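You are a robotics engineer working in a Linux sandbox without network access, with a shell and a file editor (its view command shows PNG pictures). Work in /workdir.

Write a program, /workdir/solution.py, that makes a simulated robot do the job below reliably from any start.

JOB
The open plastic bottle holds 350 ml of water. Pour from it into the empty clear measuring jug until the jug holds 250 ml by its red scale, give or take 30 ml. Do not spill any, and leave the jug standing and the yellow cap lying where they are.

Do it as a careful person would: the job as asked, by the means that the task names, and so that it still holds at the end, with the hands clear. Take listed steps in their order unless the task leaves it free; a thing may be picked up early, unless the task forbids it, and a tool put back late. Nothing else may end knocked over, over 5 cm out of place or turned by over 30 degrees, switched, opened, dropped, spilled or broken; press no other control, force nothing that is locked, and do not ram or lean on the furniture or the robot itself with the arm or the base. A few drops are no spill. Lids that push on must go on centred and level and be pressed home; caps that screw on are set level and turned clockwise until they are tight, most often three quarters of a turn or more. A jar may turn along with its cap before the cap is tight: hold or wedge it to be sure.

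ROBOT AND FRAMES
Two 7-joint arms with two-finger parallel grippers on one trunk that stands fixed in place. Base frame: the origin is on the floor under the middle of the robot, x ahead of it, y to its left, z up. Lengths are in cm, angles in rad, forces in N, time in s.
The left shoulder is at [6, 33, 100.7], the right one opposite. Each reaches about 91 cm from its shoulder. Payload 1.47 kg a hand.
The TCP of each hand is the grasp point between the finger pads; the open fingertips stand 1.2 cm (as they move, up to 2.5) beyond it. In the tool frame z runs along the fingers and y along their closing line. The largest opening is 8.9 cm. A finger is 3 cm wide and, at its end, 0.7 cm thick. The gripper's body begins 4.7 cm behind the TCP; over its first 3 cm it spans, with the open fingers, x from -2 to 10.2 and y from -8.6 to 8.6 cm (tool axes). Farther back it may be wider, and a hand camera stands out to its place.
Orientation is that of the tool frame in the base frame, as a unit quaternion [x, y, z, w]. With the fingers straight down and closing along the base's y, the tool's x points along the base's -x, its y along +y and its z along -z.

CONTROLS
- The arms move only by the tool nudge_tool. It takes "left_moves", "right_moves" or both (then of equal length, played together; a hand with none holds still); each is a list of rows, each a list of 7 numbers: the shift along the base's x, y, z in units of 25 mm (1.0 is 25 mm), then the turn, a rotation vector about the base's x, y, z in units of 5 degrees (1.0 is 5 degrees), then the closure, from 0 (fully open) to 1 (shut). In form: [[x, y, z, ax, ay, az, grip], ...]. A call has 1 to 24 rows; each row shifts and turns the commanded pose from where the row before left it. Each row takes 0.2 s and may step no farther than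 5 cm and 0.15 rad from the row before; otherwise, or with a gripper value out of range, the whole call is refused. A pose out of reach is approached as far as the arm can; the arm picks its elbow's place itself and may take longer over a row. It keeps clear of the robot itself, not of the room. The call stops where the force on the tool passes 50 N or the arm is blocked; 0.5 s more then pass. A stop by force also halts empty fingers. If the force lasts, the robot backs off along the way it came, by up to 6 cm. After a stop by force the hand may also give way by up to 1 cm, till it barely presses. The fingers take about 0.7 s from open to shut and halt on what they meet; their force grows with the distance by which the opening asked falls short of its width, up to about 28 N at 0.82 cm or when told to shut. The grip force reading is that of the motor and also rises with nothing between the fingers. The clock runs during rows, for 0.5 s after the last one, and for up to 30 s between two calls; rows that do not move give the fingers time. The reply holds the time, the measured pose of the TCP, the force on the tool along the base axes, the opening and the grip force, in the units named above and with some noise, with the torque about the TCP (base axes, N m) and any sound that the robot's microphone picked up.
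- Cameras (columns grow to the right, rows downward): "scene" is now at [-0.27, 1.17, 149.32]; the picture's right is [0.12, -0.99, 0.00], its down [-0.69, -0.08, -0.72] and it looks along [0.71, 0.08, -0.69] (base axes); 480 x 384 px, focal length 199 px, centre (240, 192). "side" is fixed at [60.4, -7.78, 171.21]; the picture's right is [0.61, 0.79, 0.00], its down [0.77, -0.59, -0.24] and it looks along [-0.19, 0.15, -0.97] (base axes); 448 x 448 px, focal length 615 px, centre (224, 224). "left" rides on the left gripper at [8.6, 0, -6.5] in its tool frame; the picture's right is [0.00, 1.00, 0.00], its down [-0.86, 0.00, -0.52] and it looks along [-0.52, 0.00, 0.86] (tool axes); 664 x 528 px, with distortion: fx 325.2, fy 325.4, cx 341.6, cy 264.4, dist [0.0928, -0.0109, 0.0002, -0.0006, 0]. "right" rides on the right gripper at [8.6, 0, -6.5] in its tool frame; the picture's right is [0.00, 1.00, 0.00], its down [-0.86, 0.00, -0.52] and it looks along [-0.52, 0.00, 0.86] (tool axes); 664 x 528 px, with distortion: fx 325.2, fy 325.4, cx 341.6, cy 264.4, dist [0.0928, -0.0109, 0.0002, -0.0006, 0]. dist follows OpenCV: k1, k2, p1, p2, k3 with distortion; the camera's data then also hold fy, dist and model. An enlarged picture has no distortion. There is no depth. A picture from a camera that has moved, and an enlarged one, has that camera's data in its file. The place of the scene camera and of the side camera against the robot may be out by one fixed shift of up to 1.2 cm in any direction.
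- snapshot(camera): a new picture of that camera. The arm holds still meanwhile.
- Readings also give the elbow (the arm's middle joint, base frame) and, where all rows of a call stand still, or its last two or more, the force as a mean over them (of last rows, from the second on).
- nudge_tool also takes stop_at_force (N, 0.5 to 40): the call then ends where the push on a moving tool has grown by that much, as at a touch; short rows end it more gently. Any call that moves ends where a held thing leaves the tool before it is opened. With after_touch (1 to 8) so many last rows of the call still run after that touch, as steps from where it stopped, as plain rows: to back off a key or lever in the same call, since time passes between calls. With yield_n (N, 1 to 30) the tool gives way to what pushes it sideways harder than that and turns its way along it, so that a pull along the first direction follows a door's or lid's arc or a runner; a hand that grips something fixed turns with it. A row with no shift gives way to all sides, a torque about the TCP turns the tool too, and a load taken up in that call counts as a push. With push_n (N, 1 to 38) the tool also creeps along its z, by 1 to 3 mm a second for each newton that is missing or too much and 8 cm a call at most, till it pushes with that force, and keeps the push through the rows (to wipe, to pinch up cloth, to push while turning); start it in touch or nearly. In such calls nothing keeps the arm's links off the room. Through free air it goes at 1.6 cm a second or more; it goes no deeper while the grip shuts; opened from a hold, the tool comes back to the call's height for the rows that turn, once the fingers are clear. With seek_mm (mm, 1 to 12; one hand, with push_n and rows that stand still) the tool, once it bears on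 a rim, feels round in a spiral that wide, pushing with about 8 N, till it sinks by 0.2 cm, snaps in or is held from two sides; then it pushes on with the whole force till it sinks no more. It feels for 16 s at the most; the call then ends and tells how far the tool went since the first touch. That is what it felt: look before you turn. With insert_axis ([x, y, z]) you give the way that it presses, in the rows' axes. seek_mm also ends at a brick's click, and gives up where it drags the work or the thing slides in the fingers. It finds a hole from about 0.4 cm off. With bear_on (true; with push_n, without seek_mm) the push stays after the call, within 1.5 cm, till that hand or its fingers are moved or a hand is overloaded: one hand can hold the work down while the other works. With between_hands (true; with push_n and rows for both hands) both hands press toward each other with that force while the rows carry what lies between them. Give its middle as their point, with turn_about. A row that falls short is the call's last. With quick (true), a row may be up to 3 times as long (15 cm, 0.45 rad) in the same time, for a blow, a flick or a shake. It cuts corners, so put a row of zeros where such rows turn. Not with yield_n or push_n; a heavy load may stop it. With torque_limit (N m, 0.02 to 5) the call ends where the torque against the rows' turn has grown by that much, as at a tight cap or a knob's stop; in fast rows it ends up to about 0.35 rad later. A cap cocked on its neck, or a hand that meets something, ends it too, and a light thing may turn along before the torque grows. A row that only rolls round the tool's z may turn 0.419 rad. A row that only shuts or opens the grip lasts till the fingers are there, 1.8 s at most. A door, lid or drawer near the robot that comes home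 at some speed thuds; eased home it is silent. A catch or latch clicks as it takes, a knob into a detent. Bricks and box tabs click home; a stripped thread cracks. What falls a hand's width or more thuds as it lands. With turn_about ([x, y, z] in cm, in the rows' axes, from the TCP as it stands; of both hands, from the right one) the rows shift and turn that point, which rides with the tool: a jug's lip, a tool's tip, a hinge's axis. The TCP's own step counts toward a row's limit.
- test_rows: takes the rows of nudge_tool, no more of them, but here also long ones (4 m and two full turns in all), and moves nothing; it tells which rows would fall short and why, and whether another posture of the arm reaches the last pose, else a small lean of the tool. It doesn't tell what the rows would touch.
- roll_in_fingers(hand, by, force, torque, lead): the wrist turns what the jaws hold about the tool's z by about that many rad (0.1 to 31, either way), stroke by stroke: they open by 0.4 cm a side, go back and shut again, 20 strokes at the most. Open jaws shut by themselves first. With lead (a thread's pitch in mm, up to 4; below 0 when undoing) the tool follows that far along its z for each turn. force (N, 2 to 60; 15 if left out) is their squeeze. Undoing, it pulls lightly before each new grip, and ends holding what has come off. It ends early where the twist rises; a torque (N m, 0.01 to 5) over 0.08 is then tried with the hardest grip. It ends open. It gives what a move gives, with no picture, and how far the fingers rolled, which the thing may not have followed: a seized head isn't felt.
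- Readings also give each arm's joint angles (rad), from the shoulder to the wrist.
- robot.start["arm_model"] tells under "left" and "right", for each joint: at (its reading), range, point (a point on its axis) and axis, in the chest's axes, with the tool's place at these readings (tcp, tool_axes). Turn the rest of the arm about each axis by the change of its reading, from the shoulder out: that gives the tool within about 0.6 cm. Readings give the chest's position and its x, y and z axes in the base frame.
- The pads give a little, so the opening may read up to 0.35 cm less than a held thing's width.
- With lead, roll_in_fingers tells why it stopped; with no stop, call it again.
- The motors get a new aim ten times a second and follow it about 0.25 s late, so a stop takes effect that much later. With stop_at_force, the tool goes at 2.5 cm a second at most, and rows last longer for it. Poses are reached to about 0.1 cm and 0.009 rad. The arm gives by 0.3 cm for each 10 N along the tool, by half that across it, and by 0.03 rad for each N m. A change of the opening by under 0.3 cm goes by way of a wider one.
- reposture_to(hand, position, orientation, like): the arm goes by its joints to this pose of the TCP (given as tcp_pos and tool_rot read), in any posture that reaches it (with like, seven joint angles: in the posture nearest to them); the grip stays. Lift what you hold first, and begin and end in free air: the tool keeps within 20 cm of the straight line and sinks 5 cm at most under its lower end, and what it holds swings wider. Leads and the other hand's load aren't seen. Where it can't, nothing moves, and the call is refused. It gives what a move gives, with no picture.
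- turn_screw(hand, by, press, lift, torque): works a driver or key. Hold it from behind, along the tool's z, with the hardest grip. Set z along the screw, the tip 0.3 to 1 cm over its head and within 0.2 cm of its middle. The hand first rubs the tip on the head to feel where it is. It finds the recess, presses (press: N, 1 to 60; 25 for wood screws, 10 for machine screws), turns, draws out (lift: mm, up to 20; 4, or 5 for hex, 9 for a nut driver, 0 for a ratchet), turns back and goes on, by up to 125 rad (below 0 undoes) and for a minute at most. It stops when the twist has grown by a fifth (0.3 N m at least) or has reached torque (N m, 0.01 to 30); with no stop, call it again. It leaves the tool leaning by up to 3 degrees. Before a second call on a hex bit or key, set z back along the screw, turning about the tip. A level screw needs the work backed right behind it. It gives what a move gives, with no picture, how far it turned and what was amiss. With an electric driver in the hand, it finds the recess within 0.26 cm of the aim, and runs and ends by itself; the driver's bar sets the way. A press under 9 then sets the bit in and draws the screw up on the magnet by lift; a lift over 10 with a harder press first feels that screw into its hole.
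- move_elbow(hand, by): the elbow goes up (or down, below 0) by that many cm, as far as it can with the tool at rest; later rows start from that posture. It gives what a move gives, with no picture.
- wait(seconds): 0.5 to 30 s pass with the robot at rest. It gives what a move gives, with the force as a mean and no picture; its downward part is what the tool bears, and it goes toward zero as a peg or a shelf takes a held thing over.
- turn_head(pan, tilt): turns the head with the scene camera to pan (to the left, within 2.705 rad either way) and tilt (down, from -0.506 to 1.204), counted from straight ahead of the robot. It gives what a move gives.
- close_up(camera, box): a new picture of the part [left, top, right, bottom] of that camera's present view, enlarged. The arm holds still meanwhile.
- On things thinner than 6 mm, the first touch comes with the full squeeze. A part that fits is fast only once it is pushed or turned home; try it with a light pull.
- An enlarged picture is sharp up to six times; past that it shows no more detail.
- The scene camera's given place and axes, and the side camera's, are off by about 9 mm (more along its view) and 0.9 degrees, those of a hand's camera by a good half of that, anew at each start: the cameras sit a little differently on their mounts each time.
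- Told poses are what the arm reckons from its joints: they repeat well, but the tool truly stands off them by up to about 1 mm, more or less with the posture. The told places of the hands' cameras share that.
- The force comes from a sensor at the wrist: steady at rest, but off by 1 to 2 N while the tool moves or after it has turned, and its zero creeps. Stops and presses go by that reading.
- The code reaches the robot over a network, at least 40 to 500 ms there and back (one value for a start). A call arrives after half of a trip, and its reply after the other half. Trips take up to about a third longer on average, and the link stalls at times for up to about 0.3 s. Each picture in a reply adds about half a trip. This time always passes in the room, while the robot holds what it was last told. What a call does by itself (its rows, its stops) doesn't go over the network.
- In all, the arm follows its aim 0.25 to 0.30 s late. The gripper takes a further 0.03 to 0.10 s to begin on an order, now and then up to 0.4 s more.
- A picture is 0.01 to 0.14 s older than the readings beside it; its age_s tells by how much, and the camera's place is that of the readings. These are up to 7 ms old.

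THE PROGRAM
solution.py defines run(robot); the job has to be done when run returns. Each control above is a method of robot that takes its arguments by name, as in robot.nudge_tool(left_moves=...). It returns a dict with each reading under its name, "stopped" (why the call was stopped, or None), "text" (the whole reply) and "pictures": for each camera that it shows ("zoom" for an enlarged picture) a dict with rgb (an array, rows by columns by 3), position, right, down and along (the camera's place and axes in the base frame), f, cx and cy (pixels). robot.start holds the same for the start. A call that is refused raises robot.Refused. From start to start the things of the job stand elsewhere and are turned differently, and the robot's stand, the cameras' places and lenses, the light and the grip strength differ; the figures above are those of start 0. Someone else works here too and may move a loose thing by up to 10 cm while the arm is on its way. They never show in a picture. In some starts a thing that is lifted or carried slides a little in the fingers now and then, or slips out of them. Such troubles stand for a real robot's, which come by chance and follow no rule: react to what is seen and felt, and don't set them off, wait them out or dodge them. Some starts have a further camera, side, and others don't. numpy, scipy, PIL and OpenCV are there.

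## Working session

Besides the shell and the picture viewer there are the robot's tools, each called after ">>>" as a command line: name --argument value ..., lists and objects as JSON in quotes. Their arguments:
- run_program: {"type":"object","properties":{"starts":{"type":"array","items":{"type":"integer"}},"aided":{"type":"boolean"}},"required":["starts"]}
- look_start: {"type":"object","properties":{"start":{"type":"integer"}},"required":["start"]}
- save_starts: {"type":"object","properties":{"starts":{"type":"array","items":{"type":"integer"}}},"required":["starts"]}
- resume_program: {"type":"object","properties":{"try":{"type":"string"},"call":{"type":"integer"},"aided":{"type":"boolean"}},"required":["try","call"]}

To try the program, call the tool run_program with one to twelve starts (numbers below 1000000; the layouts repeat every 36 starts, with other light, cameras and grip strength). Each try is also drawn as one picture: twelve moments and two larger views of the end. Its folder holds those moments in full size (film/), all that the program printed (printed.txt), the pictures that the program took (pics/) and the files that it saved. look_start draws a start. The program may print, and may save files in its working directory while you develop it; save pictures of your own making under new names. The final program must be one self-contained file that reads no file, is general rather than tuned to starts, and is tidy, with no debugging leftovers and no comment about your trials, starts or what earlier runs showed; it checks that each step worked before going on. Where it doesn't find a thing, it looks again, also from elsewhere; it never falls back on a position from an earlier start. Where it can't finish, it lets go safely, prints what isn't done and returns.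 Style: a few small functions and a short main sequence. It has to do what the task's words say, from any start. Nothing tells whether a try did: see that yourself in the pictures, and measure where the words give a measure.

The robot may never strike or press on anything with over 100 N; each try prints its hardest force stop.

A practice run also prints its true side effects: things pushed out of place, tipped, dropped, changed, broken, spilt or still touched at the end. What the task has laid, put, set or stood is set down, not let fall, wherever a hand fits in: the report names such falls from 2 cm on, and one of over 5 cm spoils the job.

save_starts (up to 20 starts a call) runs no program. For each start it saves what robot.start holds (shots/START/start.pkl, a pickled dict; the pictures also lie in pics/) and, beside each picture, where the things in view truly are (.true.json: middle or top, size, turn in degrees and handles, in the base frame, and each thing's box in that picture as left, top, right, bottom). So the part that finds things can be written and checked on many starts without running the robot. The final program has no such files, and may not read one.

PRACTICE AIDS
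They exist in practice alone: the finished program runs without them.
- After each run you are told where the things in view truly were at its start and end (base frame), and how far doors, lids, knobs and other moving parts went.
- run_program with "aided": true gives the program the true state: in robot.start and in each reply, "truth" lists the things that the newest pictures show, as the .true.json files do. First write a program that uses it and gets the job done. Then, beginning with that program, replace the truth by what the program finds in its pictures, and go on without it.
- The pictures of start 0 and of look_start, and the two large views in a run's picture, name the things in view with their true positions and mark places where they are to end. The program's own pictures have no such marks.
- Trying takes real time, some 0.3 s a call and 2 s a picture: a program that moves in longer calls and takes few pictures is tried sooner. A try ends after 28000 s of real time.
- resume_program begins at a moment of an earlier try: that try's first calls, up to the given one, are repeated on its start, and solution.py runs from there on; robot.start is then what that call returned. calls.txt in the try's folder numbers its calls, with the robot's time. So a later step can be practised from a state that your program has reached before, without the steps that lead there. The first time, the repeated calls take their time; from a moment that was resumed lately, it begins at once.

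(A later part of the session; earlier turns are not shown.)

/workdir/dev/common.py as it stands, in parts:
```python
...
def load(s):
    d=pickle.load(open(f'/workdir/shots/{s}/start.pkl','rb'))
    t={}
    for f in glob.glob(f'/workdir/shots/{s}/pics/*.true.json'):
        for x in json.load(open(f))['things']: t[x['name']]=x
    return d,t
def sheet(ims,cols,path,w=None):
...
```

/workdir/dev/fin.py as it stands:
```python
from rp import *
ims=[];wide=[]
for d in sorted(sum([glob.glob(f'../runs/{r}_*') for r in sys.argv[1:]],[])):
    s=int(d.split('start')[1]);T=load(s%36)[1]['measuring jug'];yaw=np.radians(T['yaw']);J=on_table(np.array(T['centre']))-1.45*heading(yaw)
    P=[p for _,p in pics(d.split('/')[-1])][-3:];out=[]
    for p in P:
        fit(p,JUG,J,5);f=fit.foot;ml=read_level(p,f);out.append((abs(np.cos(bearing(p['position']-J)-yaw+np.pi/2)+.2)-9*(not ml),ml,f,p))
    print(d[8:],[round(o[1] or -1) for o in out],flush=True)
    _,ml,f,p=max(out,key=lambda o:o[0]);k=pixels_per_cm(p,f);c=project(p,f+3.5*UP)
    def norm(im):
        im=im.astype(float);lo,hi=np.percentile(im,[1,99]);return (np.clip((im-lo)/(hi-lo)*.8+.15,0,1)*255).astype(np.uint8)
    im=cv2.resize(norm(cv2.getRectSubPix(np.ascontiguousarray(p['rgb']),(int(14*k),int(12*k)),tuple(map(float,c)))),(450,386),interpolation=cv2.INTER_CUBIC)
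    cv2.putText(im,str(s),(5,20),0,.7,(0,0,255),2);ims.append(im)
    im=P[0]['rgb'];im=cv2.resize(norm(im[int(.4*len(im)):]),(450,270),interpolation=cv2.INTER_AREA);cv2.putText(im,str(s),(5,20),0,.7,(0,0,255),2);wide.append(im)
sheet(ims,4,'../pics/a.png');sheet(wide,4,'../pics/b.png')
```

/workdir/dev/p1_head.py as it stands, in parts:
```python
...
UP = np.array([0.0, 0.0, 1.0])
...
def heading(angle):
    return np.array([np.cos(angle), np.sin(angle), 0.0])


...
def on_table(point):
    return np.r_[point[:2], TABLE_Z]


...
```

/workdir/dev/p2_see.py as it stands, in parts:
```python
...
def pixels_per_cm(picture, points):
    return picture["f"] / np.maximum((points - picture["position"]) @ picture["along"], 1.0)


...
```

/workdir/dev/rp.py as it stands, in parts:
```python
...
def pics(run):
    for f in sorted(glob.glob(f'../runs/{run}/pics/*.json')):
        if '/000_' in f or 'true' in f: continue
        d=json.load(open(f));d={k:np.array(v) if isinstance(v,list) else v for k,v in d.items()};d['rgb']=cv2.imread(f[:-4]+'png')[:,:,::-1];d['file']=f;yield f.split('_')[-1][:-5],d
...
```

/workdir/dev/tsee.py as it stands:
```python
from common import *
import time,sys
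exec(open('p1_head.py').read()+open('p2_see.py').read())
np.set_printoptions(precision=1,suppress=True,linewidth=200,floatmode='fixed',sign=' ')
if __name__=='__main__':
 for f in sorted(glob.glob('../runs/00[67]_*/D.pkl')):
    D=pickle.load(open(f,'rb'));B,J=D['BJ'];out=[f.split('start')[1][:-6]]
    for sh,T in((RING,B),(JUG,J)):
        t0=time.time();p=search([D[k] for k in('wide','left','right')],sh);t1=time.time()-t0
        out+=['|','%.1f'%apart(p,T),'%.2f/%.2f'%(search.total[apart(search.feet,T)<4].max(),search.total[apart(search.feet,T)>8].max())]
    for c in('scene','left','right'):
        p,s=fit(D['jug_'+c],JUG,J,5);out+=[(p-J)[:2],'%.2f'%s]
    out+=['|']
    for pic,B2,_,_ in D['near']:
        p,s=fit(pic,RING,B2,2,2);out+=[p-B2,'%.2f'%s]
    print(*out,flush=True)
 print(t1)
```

View /workdir/pics/a.png

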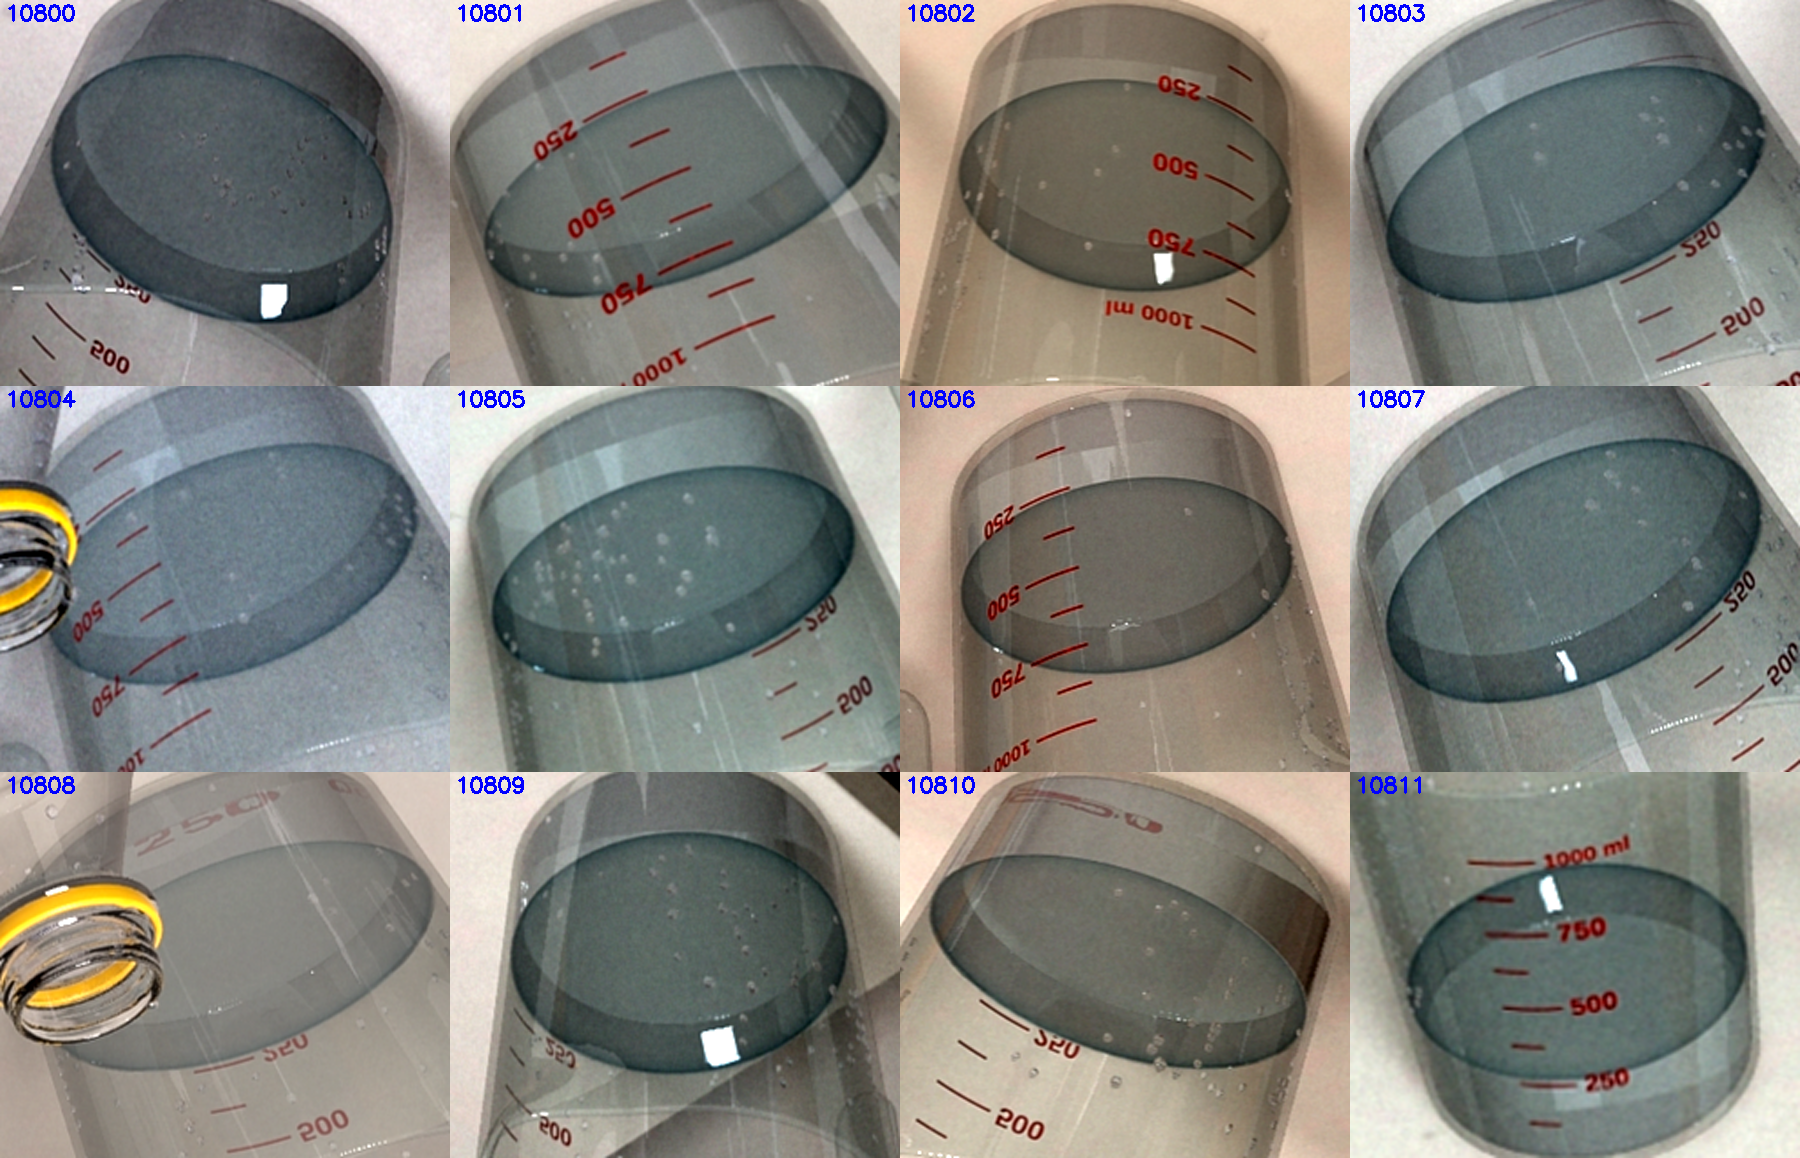

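View /workdir/pics/b.png

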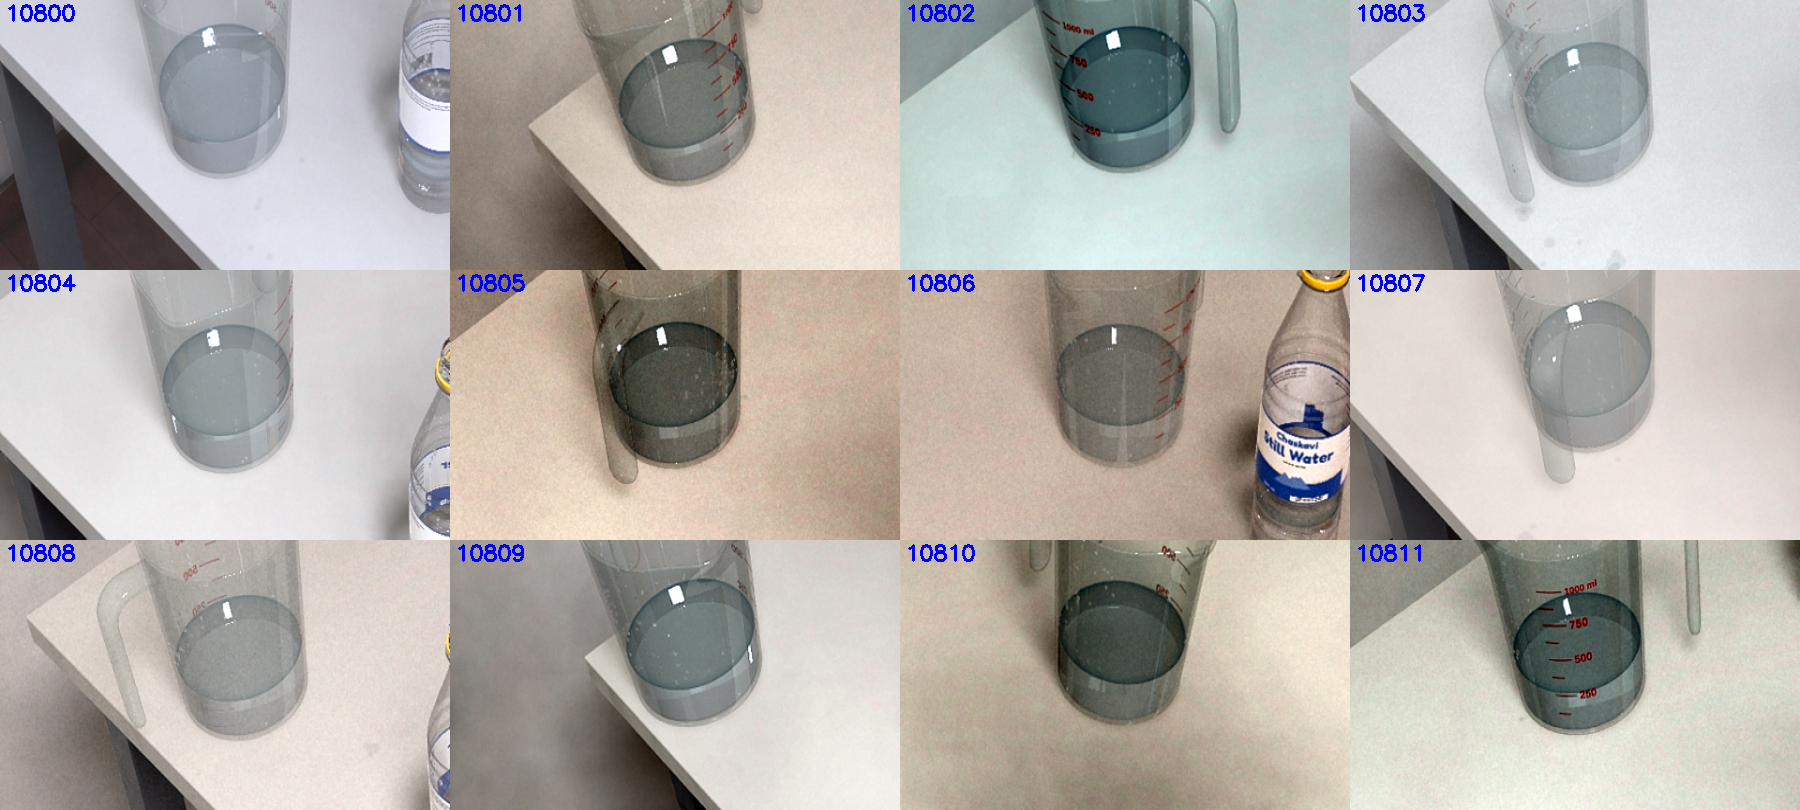

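>>> run_program --starts '[10812,10813,10814,10815,10816,10817,10818,10819,10820,10821,10822,10823]'

```text
start 10812: the program ran to its end; ended at 253 s after 190 calls; force stops 0; side effects: none; picture: runs/031_start10812/film.png
truly, at the start (base frame, cm): water bottle middle [63.2, -12.9, 85.6], turned 39.0 degrees; measuring jug middle [80.6, 7.8, 82.2], turned 142.0 degrees
truly, at the end (base frame, cm): water bottle middle [63.4, -12.8, 85.6], turned 38.0 degrees; measuring jug middle [80.6, 7.8, 82.2], turned 142.0 degrees
Done: the jug was last seen to hold 245 ml of the 250 ml asked for.

start 10813: the program ran to its end; ended at 279 s after 219 calls; force stops 0; side effects: none; picture: runs/031_start10813/film.png
truly, at the start (base frame, cm): water bottle middle [50.3, -16.8, 85.6], turned 5.0 degrees; measuring jug middle [75.6, 22.1, 82.2], turned -26.0 degrees
truly, at the end (base frame, cm): water bottle middle [50.8, -17.0, 85.6], turned 11.0 degrees; measuring jug middle [75.6, 22.1, 82.2], turned -26.0 degrees
Done: the jug was last seen to hold 248 ml of the 250 ml asked for.

start 10814: the program ran to its end; ended at 186 s after 178 calls; force stops 0; side effects: none; picture: runs/031_start10814/film.png
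truly, at the start (base frame, cm): water bottle middle [63.3, 4.9, 85.6], turned 143.0 degrees; measuring jug middle [89.6, 13.2, 82.2], turned -91.0 degrees
truly, at the end (base frame, cm): water bottle middle [63.3, 4.8, 85.6], turned 142.0 degrees; measuring jug middle [89.6, 13.2, 82.2], turned -90.0 degrees
Done: the jug was last seen to hold 245 ml of the 250 ml asked for.

start 10815: the program ran to its end; ended at 187 s after 193 calls; force stops 0; side effects: none; picture: runs/031_start10815/film.png
truly, at the start (base frame, cm): water bottle middle [48.4, 6.4, 85.6], turned 50.0 degrees; measuring jug middle [82.5, -9.3, 82.2], turned -7.0 degrees
truly, at the end (base frame, cm): water bottle middle [48.6, 6.3, 85.6], turned 48.0 degrees; measuring jug middle [82.5, -9.3, 82.2], turned -7.0 degrees
Done: the jug was last seen to hold 250 ml of the 250 ml asked for.

start 10816: the program ran to its end; ended at 174 s after 171 calls; force stops 0; side effects: none; picture: runs/031_start10816/film.png
truly, at the start (base frame, cm): water bottle middle [50.4, -9.8, 85.6], turned -60.0 degrees; measuring jug middle [83.5, -11.8, 82.2], turned 15.0 degrees
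truly, at the end (base frame, cm): water bottle middle [50.6, -9.6, 85.6], turned -58.0 degrees; measuring jug middle [83.5, -11.8, 82.2], turned 15.0 degrees
Done: the jug was last seen to hold 250 ml of the 250 ml asked for.

start 10817: the program ran to its end; ended at 194 s after 177 calls; force stops 0; side effects: none; picture: runs/031_start10817/film.png
truly, at the start (base frame, cm): water bottle middle [58.3, -0.5, 85.6], turned 140.0 degrees; measuring jug middle [85.4, 6.5, 82.2], turned 81.0 degrees
truly, at the end (base frame, cm): water bottle middle [58.4, -0.6, 85.6], turned 132.0 degrees; measuring jug middle [85.4, 6.5, 82.2], turned 81.0 degrees
Done: the jug was last seen to hold 245 ml of the 250 ml asked for.

start 10818: the program ran to its end; ended at 231 s after 165 calls; force stops 0; side effects: none; picture: runs/031_start10818/film.png
truly, at the start (base frame, cm): water bottle middle [42.6, -4.7, 85.6], turned 115.0 degrees; measuring jug middle [74.0, 7.0, 82.2], turned 92.0 degrees; lid middle [50.7, -27.1, 75.6], turned -135.0 degrees
truly, at the end (base frame, cm): water bottle middle [42.6, -4.8, 85.6], turned 115.0 degrees; measuring jug middle [74.0, 7.0, 82.2], turned 92.0 degrees
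Done: the jug was last seen to hold 245 ml of the 250 ml asked for.

start 10819: the program ran to its end; ended at 183 s after 181 calls; force stops 0; side effects: none; picture: runs/031_start10819/film.png
truly, at the start (base frame, cm): water bottle middle [71.3, -4.0, 85.6], turned 167.0 degrees; measuring jug middle [85.2, 5.1, 82.2], turned 110.0 degrees
truly, at the end (base frame, cm): water bottle middle [71.4, -4.0, 85.6], turned 167.0 degrees; measuring jug middle [85.2, 5.1, 82.2], turned 110.0 degrees
Done: the jug was last seen to hold 243 ml of the 250 ml asked for.

start 10820: the program ran to its end; ended at 243 s after 180 calls; force stops 0; side effects: none; picture: runs/031_start10820/film.png
truly, at the start (base frame, cm): water bottle middle [51.7, -10.7, 85.6], turned -104.0 degrees; measuring jug middle [62.9, -0.9, 82.2], turned 125.0 degrees
truly, at the end (base frame, cm): water bottle middle [51.3, -11.0, 85.6], turned -95.0 degrees; measuring jug middle [62.9, -0.9, 82.2], turned 125.0 degrees
Trouble: the bottle has slid 4.7 cm in the fingers.
Done: the jug was last seen to hold 243 ml of the 250 ml asked for.

start 10821: the program ran to its end; ended at 167 s after 144 calls; force stops 0; side effects: none; picture: runs/031_start10821/film.png
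truly, at the start (base frame, cm): water bottle middle [69.9, -34.7, 85.6], turned 103.0 degrees; measuring jug middle [88.2, -3.6, 82.2], turned 58.0 degrees
truly, at the end (base frame, cm): water bottle middle [70.1, -35.1, 85.6], turned 103.0 degrees; measuring jug middle [88.2, -3.6, 82.2], turned 58.0 degrees
Done: the jug was last seen to hold 252 ml of the 250 ml asked for.

start 10822: the program ran to its end; ended at 230 s after 212 calls; force stops 0; side effects: none; picture: runs/031_start10822/film.png
truly, at the start (base frame, cm): water bottle middle [50.3, -15.8, 85.6], turned -66.0 degrees; measuring jug middle [80.3, 2.7, 82.2], turned 51.0 degrees
truly, at the end (base frame, cm): water bottle middle [50.4, -16.4, 85.6], turned -64.0 degrees; measuring jug middle [80.3, 2.7, 82.2], turned 51.0 degrees
Trouble: the bottle has slid 3.3 cm in the fingers.
Done: the jug was last seen to hold 250 ml of the 250 ml asked for.

start 10823: the program ran to its end; ended at 324 s after 271 calls; force stops 0; side effects: none; picture: runs/031_start10823/film.png
truly, at the start (base frame, cm): water bottle middle [58.2, 10.5, 85.6], turned -125.0 degrees; measuring jug middle [87.2, -1.6, 82.2], turned 72.0 degrees
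truly, at the end (base frame, cm): water bottle middle [58.3, 10.6, 85.6], turned -126.0 degrees; measuring jug middle [87.2, -1.6, 82.2], turned 72.0 degrees
Trouble: the bottle has slid 3.5 cm in the fingers.
Trouble: the bottle has slid 2.1 cm in the fingers.
Done: the jug was last seen to hold 245 ml of the 250 ml asked for.
```

>>> run_program --starts '[10824,10825,10826,10827,10828,10829,10830,10831,10832,10833,10834,10835]'

```text
start 10824: the program ran to its end; ended at 245 s after 193 calls; force stops 0; side effects: none; picture: runs/032_start10824/film.png
truly, at the start (base frame, cm): water bottle middle [38.3, -5.0, 85.6], turned 90.0 degrees; measuring jug middle [84.0, 5.7, 82.2], turned -74.0 degrees; lid middle [48.6, -13.2, 75.6], turned -135.0 degrees
truly, at the end (base frame, cm): water bottle middle [38.5, -5.0, 85.6], turned 89.0 degrees; measuring jug middle [84.0, 5.7, 82.2], turned -74.0 degrees
Done: the jug was last seen to hold 252 ml of the 250 ml asked for.

start 10825: the program ran to its end; ended at 243 s after 197 calls; force stops 0; side effects: none; picture: runs/032_start10825/film.png
truly, at the start (base frame, cm): water bottle middle [54.9, -8.5, 85.6], turned -61.0 degrees; measuring jug middle [76.1, -4.7, 82.2], turned -104.0 degrees
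truly, at the end (base frame, cm): water bottle middle [55.3, -8.4, 85.6], turned -55.0 degrees; measuring jug middle [76.1, -4.7, 82.2], turned -104.0 degrees
Trouble: the bottle has slid 4.8 cm in the fingers.
Done: the jug was last seen to hold 248 ml of the 250 ml asked for.

start 10826: the program ran to its end; ended at 228 s after 227 calls; force stops 0; side effects: none; picture: runs/032_start10826/film.png
truly, at the start (base frame, cm): water bottle middle [50.8, -10.0, 85.6], turned 24.0 degrees; measuring jug middle [91.9, 15.1, 82.2], turned 20.0 degrees
truly, at the end (base frame, cm): water bottle middle [51.1, -10.0, 85.6], turned 32.0 degrees; measuring jug middle [91.9, 15.1, 82.2], turned 20.0 degrees
Trouble: the bottle has slid 4.7 cm in the fingers.
Trouble: the bottle has slid 4.6 cm in the fingers.
Done: the jug was last seen to hold 252 ml of the 250 ml asked for.

start 10827: the program ran to its end; ended at 291 s after 194 calls; force stops 0; side effects: none; picture: runs/032_start10827/film.png
truly, at the start (base frame, cm): water bottle middle [55.2, -20.6, 85.6], turned 19.0 degrees; measuring jug middle [77.9, 3.1, 82.2], turned -144.0 degrees
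truly, at the end (base frame, cm): water bottle middle [55.4, -20.6, 85.6], turned 21.0 degrees; measuring jug middle [77.9, 3.1, 82.2], turned -144.0 degrees
Done: the jug was last seen to hold 250 ml of the 250 ml asked for.

start 10828: the program ran to its end; ended at 284 s after 240 calls; force stops 0; side effects: none; picture: runs/032_start10828/film.png
truly, at the start (base frame, cm): water bottle middle [64.4, -2.5, 85.6], turned 45.0 degrees; measuring jug middle [90.3, 12.9, 82.2], turned 49.0 degrees
truly, at the end (base frame, cm): water bottle middle [64.1, -2.3, 85.6], turned 44.0 degrees; measuring jug middle [90.3, 12.9, 82.2], turned 49.0 degrees
Trouble: the bottle has slid 3.4 cm in the fingers.
Done: the jug was last seen to hold 255 ml of the 250 ml asked for.

start 10829: the program ran to its end; ended at 200 s after 157 calls; force stops 0; side effects: none; picture: runs/032_start10829/film.png
truly, at the start (base frame, cm): water bottle middle [58.1, 0.6, 85.6], turned 85.0 degrees; measuring jug middle [75.3, 12.3, 82.2], turned -103.0 degrees
truly, at the end (base frame, cm): water bottle middle [58.2, 0.7, 85.6], turned 85.0 degrees; measuring jug middle [75.3, 12.3, 82.2], turned -103.0 degrees
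Done: the jug was last seen to hold 248 ml of the 250 ml asked for.

start 10830: the program ran to its end; ended at 237 s after 198 calls; force stops 0; side effects: none; picture: runs/032_start10830/film.png
truly, at the start (base frame, cm): water bottle middle [35.5, -14.8, 85.6], turned -143.0 degrees; measuring jug middle [88.6, 3.1, 82.2], turned -85.0 degrees
truly, at the end (base frame, cm): water bottle middle [35.3, -15.0, 85.6], turned -149.0 degrees; measuring jug middle [88.6, 3.1, 82.2], turned -85.0 degrees
Trouble: the bottle has slid 4.7 cm in the fingers.
Done: the jug was last seen to hold 245 ml of the 250 ml asked for.

start 10831: the program ran to its end; ended at 187 s after 184 calls; force stops 0; side effects: none; picture: runs/032_start10831/film.png
truly, at the start (base frame, cm): water bottle middle [71.0, -2.8, 85.6], turned -44.0 degrees; measuring jug middle [78.7, 20.0, 82.2], turned -43.0 degrees
truly, at the end (base frame, cm): water bottle middle [71.1, -2.9, 85.6], turned -45.0 degrees; measuring jug middle [78.7, 20.0, 82.2], turned -43.0 degrees
Done: the jug was last seen to hold 245 ml of the 250 ml asked for.

start 10832: the program ran to its end; ended at 306 s after 213 calls; force stops 0; side effects: none; picture: runs/032_start10832/film.png
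truly, at the start (base frame, cm): water bottle middle [63.6, -22.1, 85.6], turned 138.0 degrees; measuring jug middle [81.9, 15.4, 82.2], turned -52.0 degrees
truly, at the end (base frame, cm): water bottle middle [63.9, -22.0, 85.6], turned 139.0 degrees; measuring jug middle [81.9, 15.4, 82.2], turned -52.0 degrees
Done: the jug was last seen to hold 255 ml of the 250 ml asked for.

start 10833: the program ran to its end; ended at 168 s after 145 calls; force stops 0; side effects: none; picture: runs/032_start10833/film.png
truly, at the start (base frame, cm): water bottle middle [71.5, -27.5, 85.6], turned -59.0 degrees; measuring jug middle [86.0, -3.9, 82.2], turned -133.0 degrees
truly, at the end (base frame, cm): water bottle middle [71.6, -27.7, 85.6], turned -61.0 degrees; measuring jug middle [86.0, -3.9, 82.2], turned -133.0 degrees
Done: the jug was last seen to hold 252 ml of the 250 ml asked for.

start 10834: the program ran to its end; ended at 236 s after 175 calls; force stops 0; side effects: none; picture: runs/032_start10834/film.png
truly, at the start (base frame, cm): water bottle middle [50.9, -1.1, 85.6], turned 69.0 degrees; measuring jug middle [90.2, 9.8, 82.2], turned 48.0 degrees
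truly, at the end (base frame, cm): water bottle middle [50.7, -1.4, 85.6], turned 54.0 degrees; measuring jug middle [90.2, 9.8, 82.2], turned 48.0 degrees
Done: the jug was last seen to hold 245 ml of the 250 ml asked for.

start 10835: the program ran to its end; ended at 218 s after 204 calls; force stops 0; side effects: none; picture: runs/032_start10835/film.png
truly, at the start (base frame, cm): water bottle middle [56.6, -12.0, 85.6], turned -51.0 degrees; measuring jug middle [85.2, 19.2, 82.2], turned -87.0 degrees
truly, at the end (base frame, cm): water bottle middle [56.6, -12.1, 85.6], turned -53.0 degrees; measuring jug middle [85.2, 19.2, 82.2], turned -87.0 degrees
Done: the jug was last seen to hold 252 ml of the 250 ml asked for.
```

```bash
cd /workdir/dev; python fin.py 031; cp ../pics/a.png ../pics/a31.png; cp ../pics/b.png ../pics/b31.png; python fin.py 032; grep -l slid ../runs/03[012]_*/printed.txt | wc -l; cat ../runs/03[012]_*/printed.txt | sed 's/[0-9.]\+/N/g' | sort | uniq -c; md5sum ../solution.py
```

```text
031_start10812 [248, 245, 250]
031_start10813 [248, 243, 245]
031_start10814 [248, 250, 252]
031_start10815 [250, 255, 255]
031_start10816 [250, 245, 245]
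031_start10817 [245, 255, 255]
031_start10818 [245, 248, 252]
031_start10819 [243, 238, 238]
031_start10820 [245, 241, 236]
031_start10821 [248, 257, 255]
031_start10822 [252, 260, 255]
031_start10823 [248, 243, 243]
032_start10824 [252, 248, 255]
032_start10825 [250, 250, 255]
032_start10826 [252, 245, 243]
032_start10827 [250, 248, 252]
032_start10828 [252, 252, 255]
032_start10829 [255, 255, 255]
032_start10830 [245, 241, 248]
032_start10831 [245, 243, 248]
032_start10832 [257, 260, 260]
032_start10833 [248, 252, 255]
032_start10834 [252, 243, 245]
032_start10835 [250, 257, 257]
11
     36 Done: the jug was last seen to hold N ml of the N ml asked forN
     14 Trouble: the bottle has slid N cm in the fingersN
776e7addeb747bcbcc407852ffbd6f8c  ../solution.py
```

View /workdir/pics/a31.png

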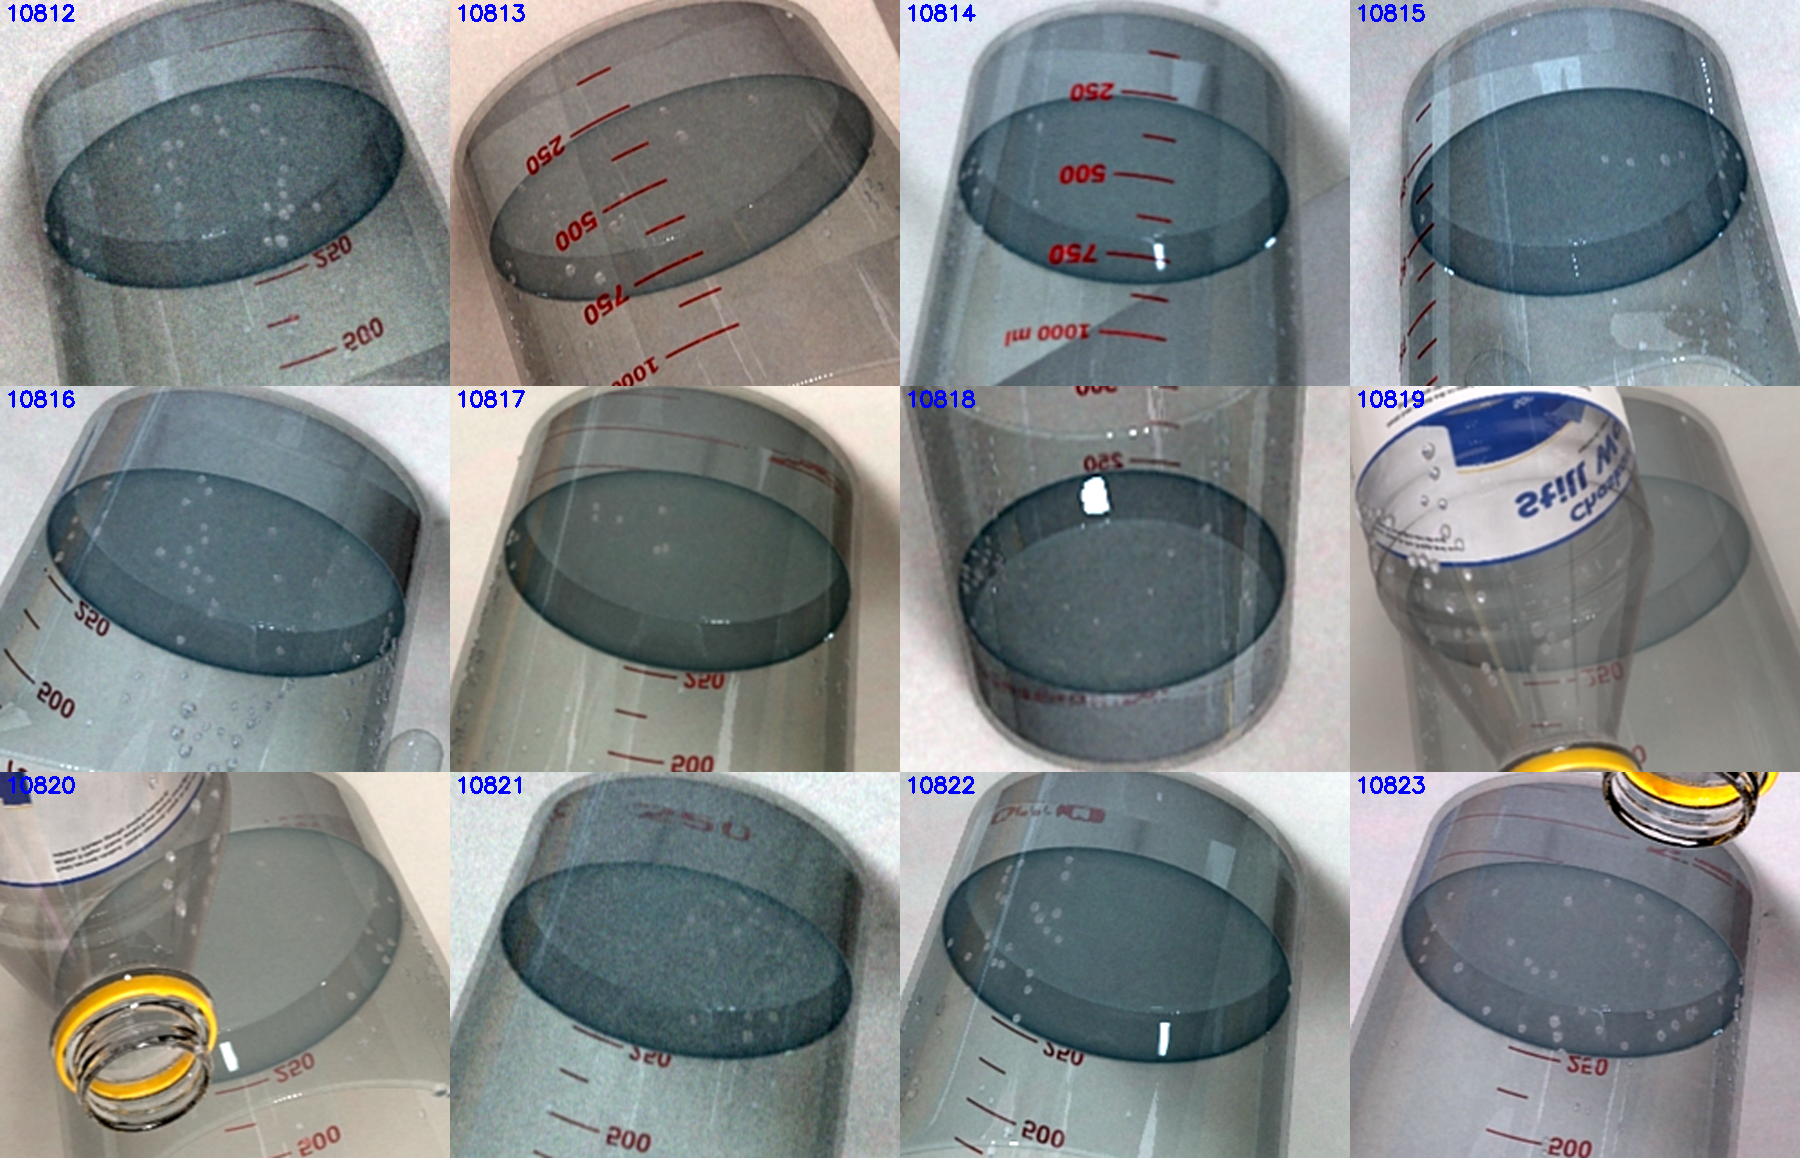

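View /workdir/pics/b31.png

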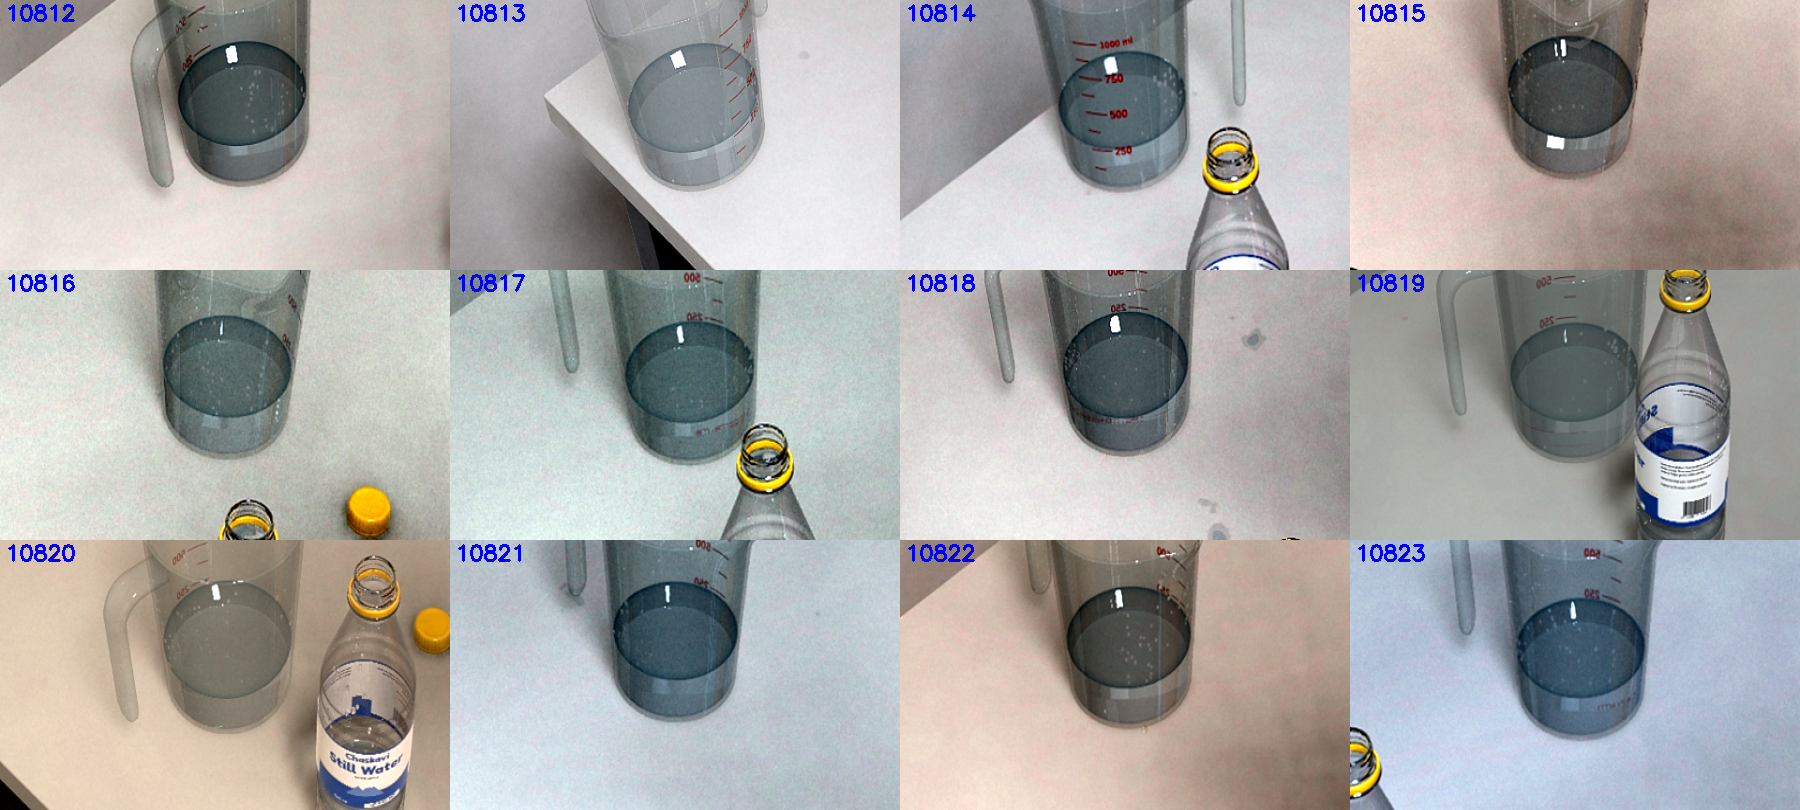

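View /workdir/pics/a.png

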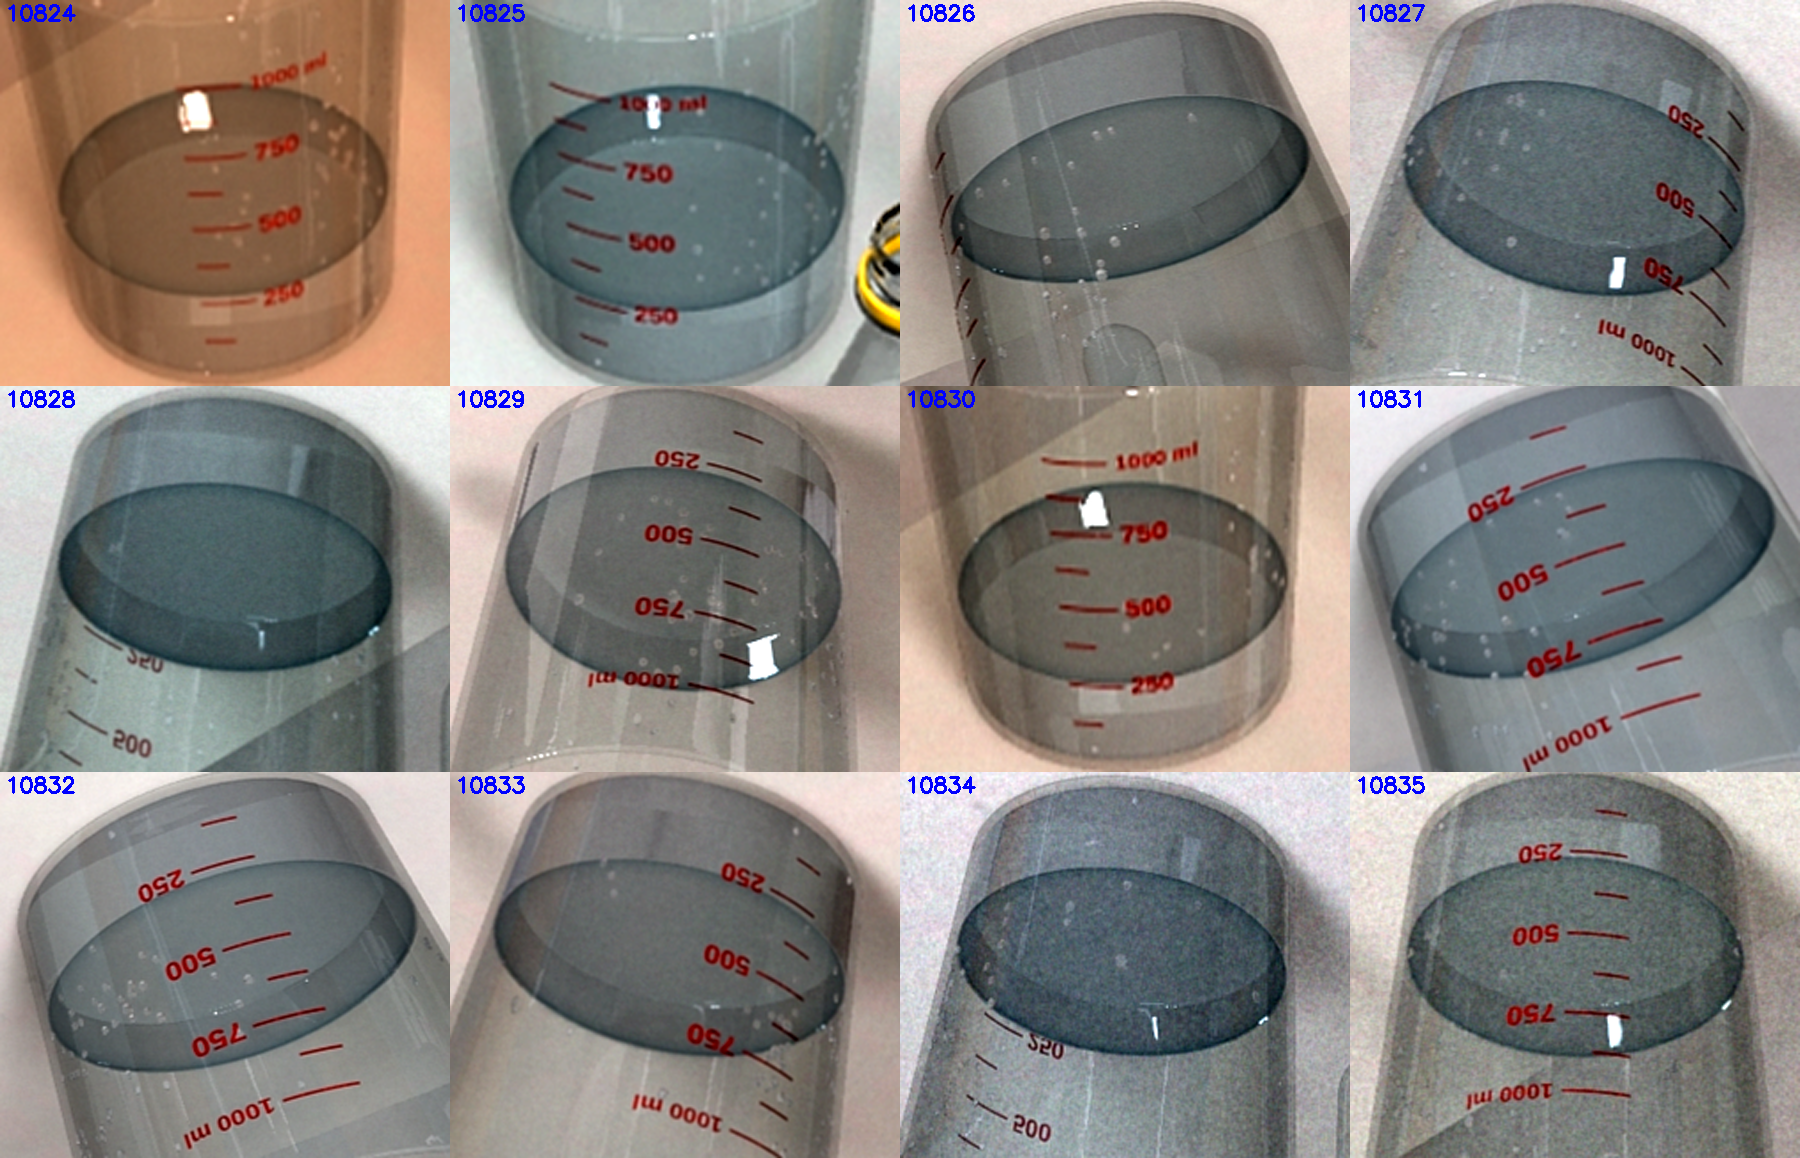

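View /workdir/pics/b.png

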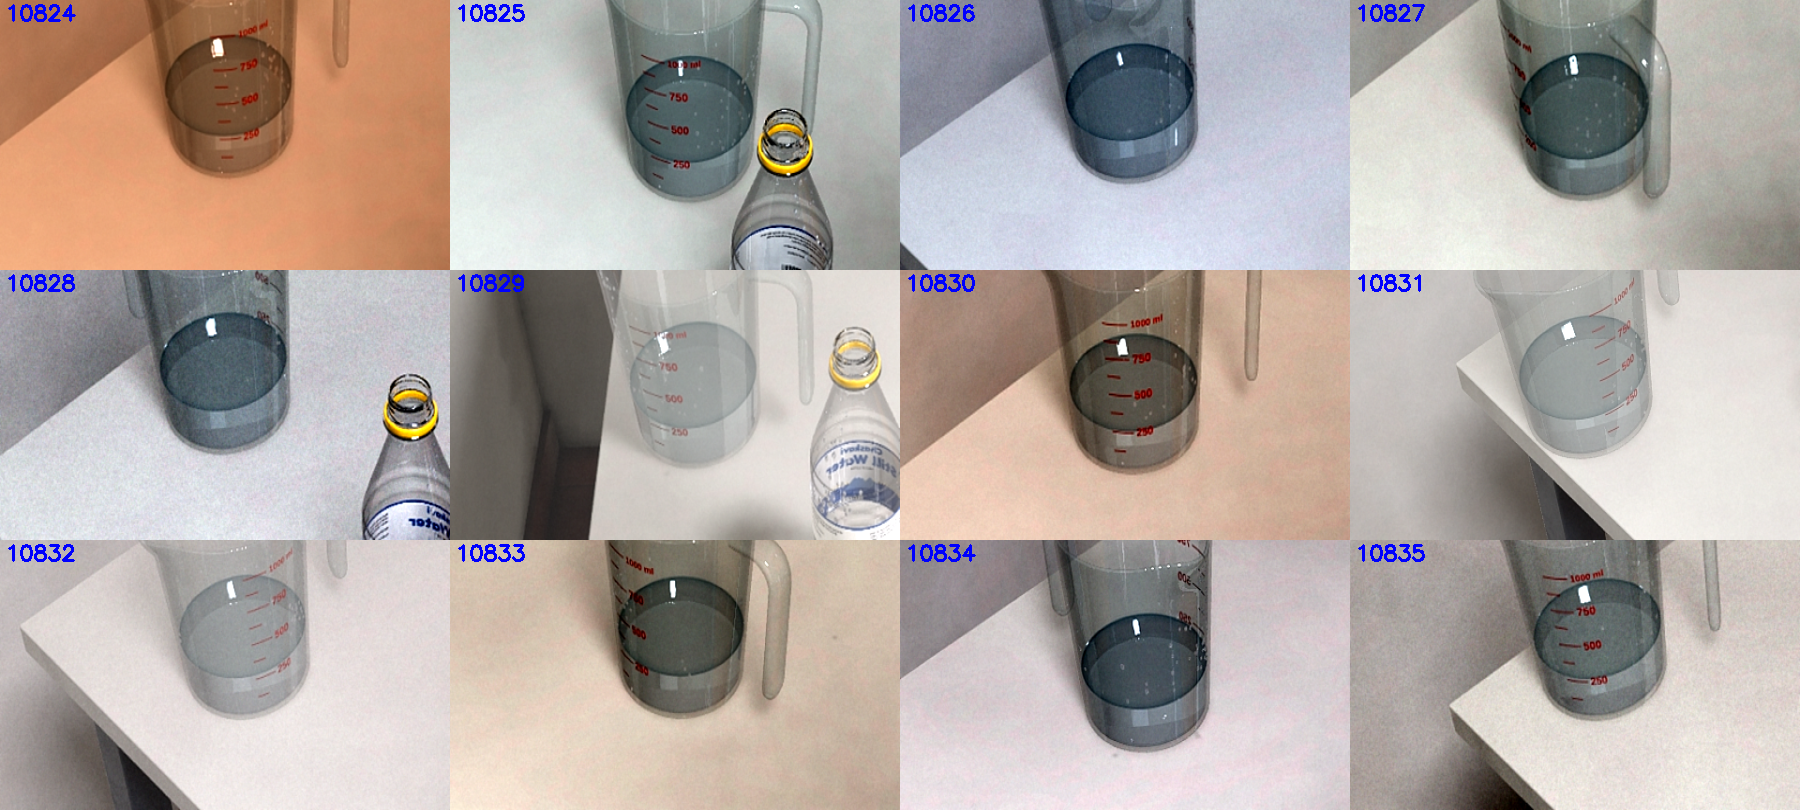

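```bash
cd /workdir/dev; cat > dr.py <<'E'
from rp import *
ims=[]
for run in sys.argv[1:]:
    s=int(run.split('start')[1]);T=load(s%36)[1]['measuring jug'];J=on_table(np.array(T['centre']))-1.45*heading(np.radians(T['yaw']))
    P=[p for n,p in pics(run) if n=='zoom' and p['position'][2]>140]
    W=[i for i,p in enumerate(P) if 31<p['rgb'].shape[0]/pixels_per_cm(p,J+14*UP)<35]
    for p in P[W[2]:W[-1]+3]:
        im=p['rgb'].astype(float);m=np.median(im);im=np.clip((im-m)*2.5+140,0,255).astype(np.uint8);im=cv2.resize(im[:,im.shape[1]//4:],(300,330),interpolation=cv2.INTER_AREA)
        cv2.putText(im,p['file'].split('/')[-1][:3],(5,14),0,.5,(255,0,0),1);ims.append(im)
sheet(ims,6,'../pics/a.png')
E
python dr.py 031_start10818
```

```text
(no output)
```

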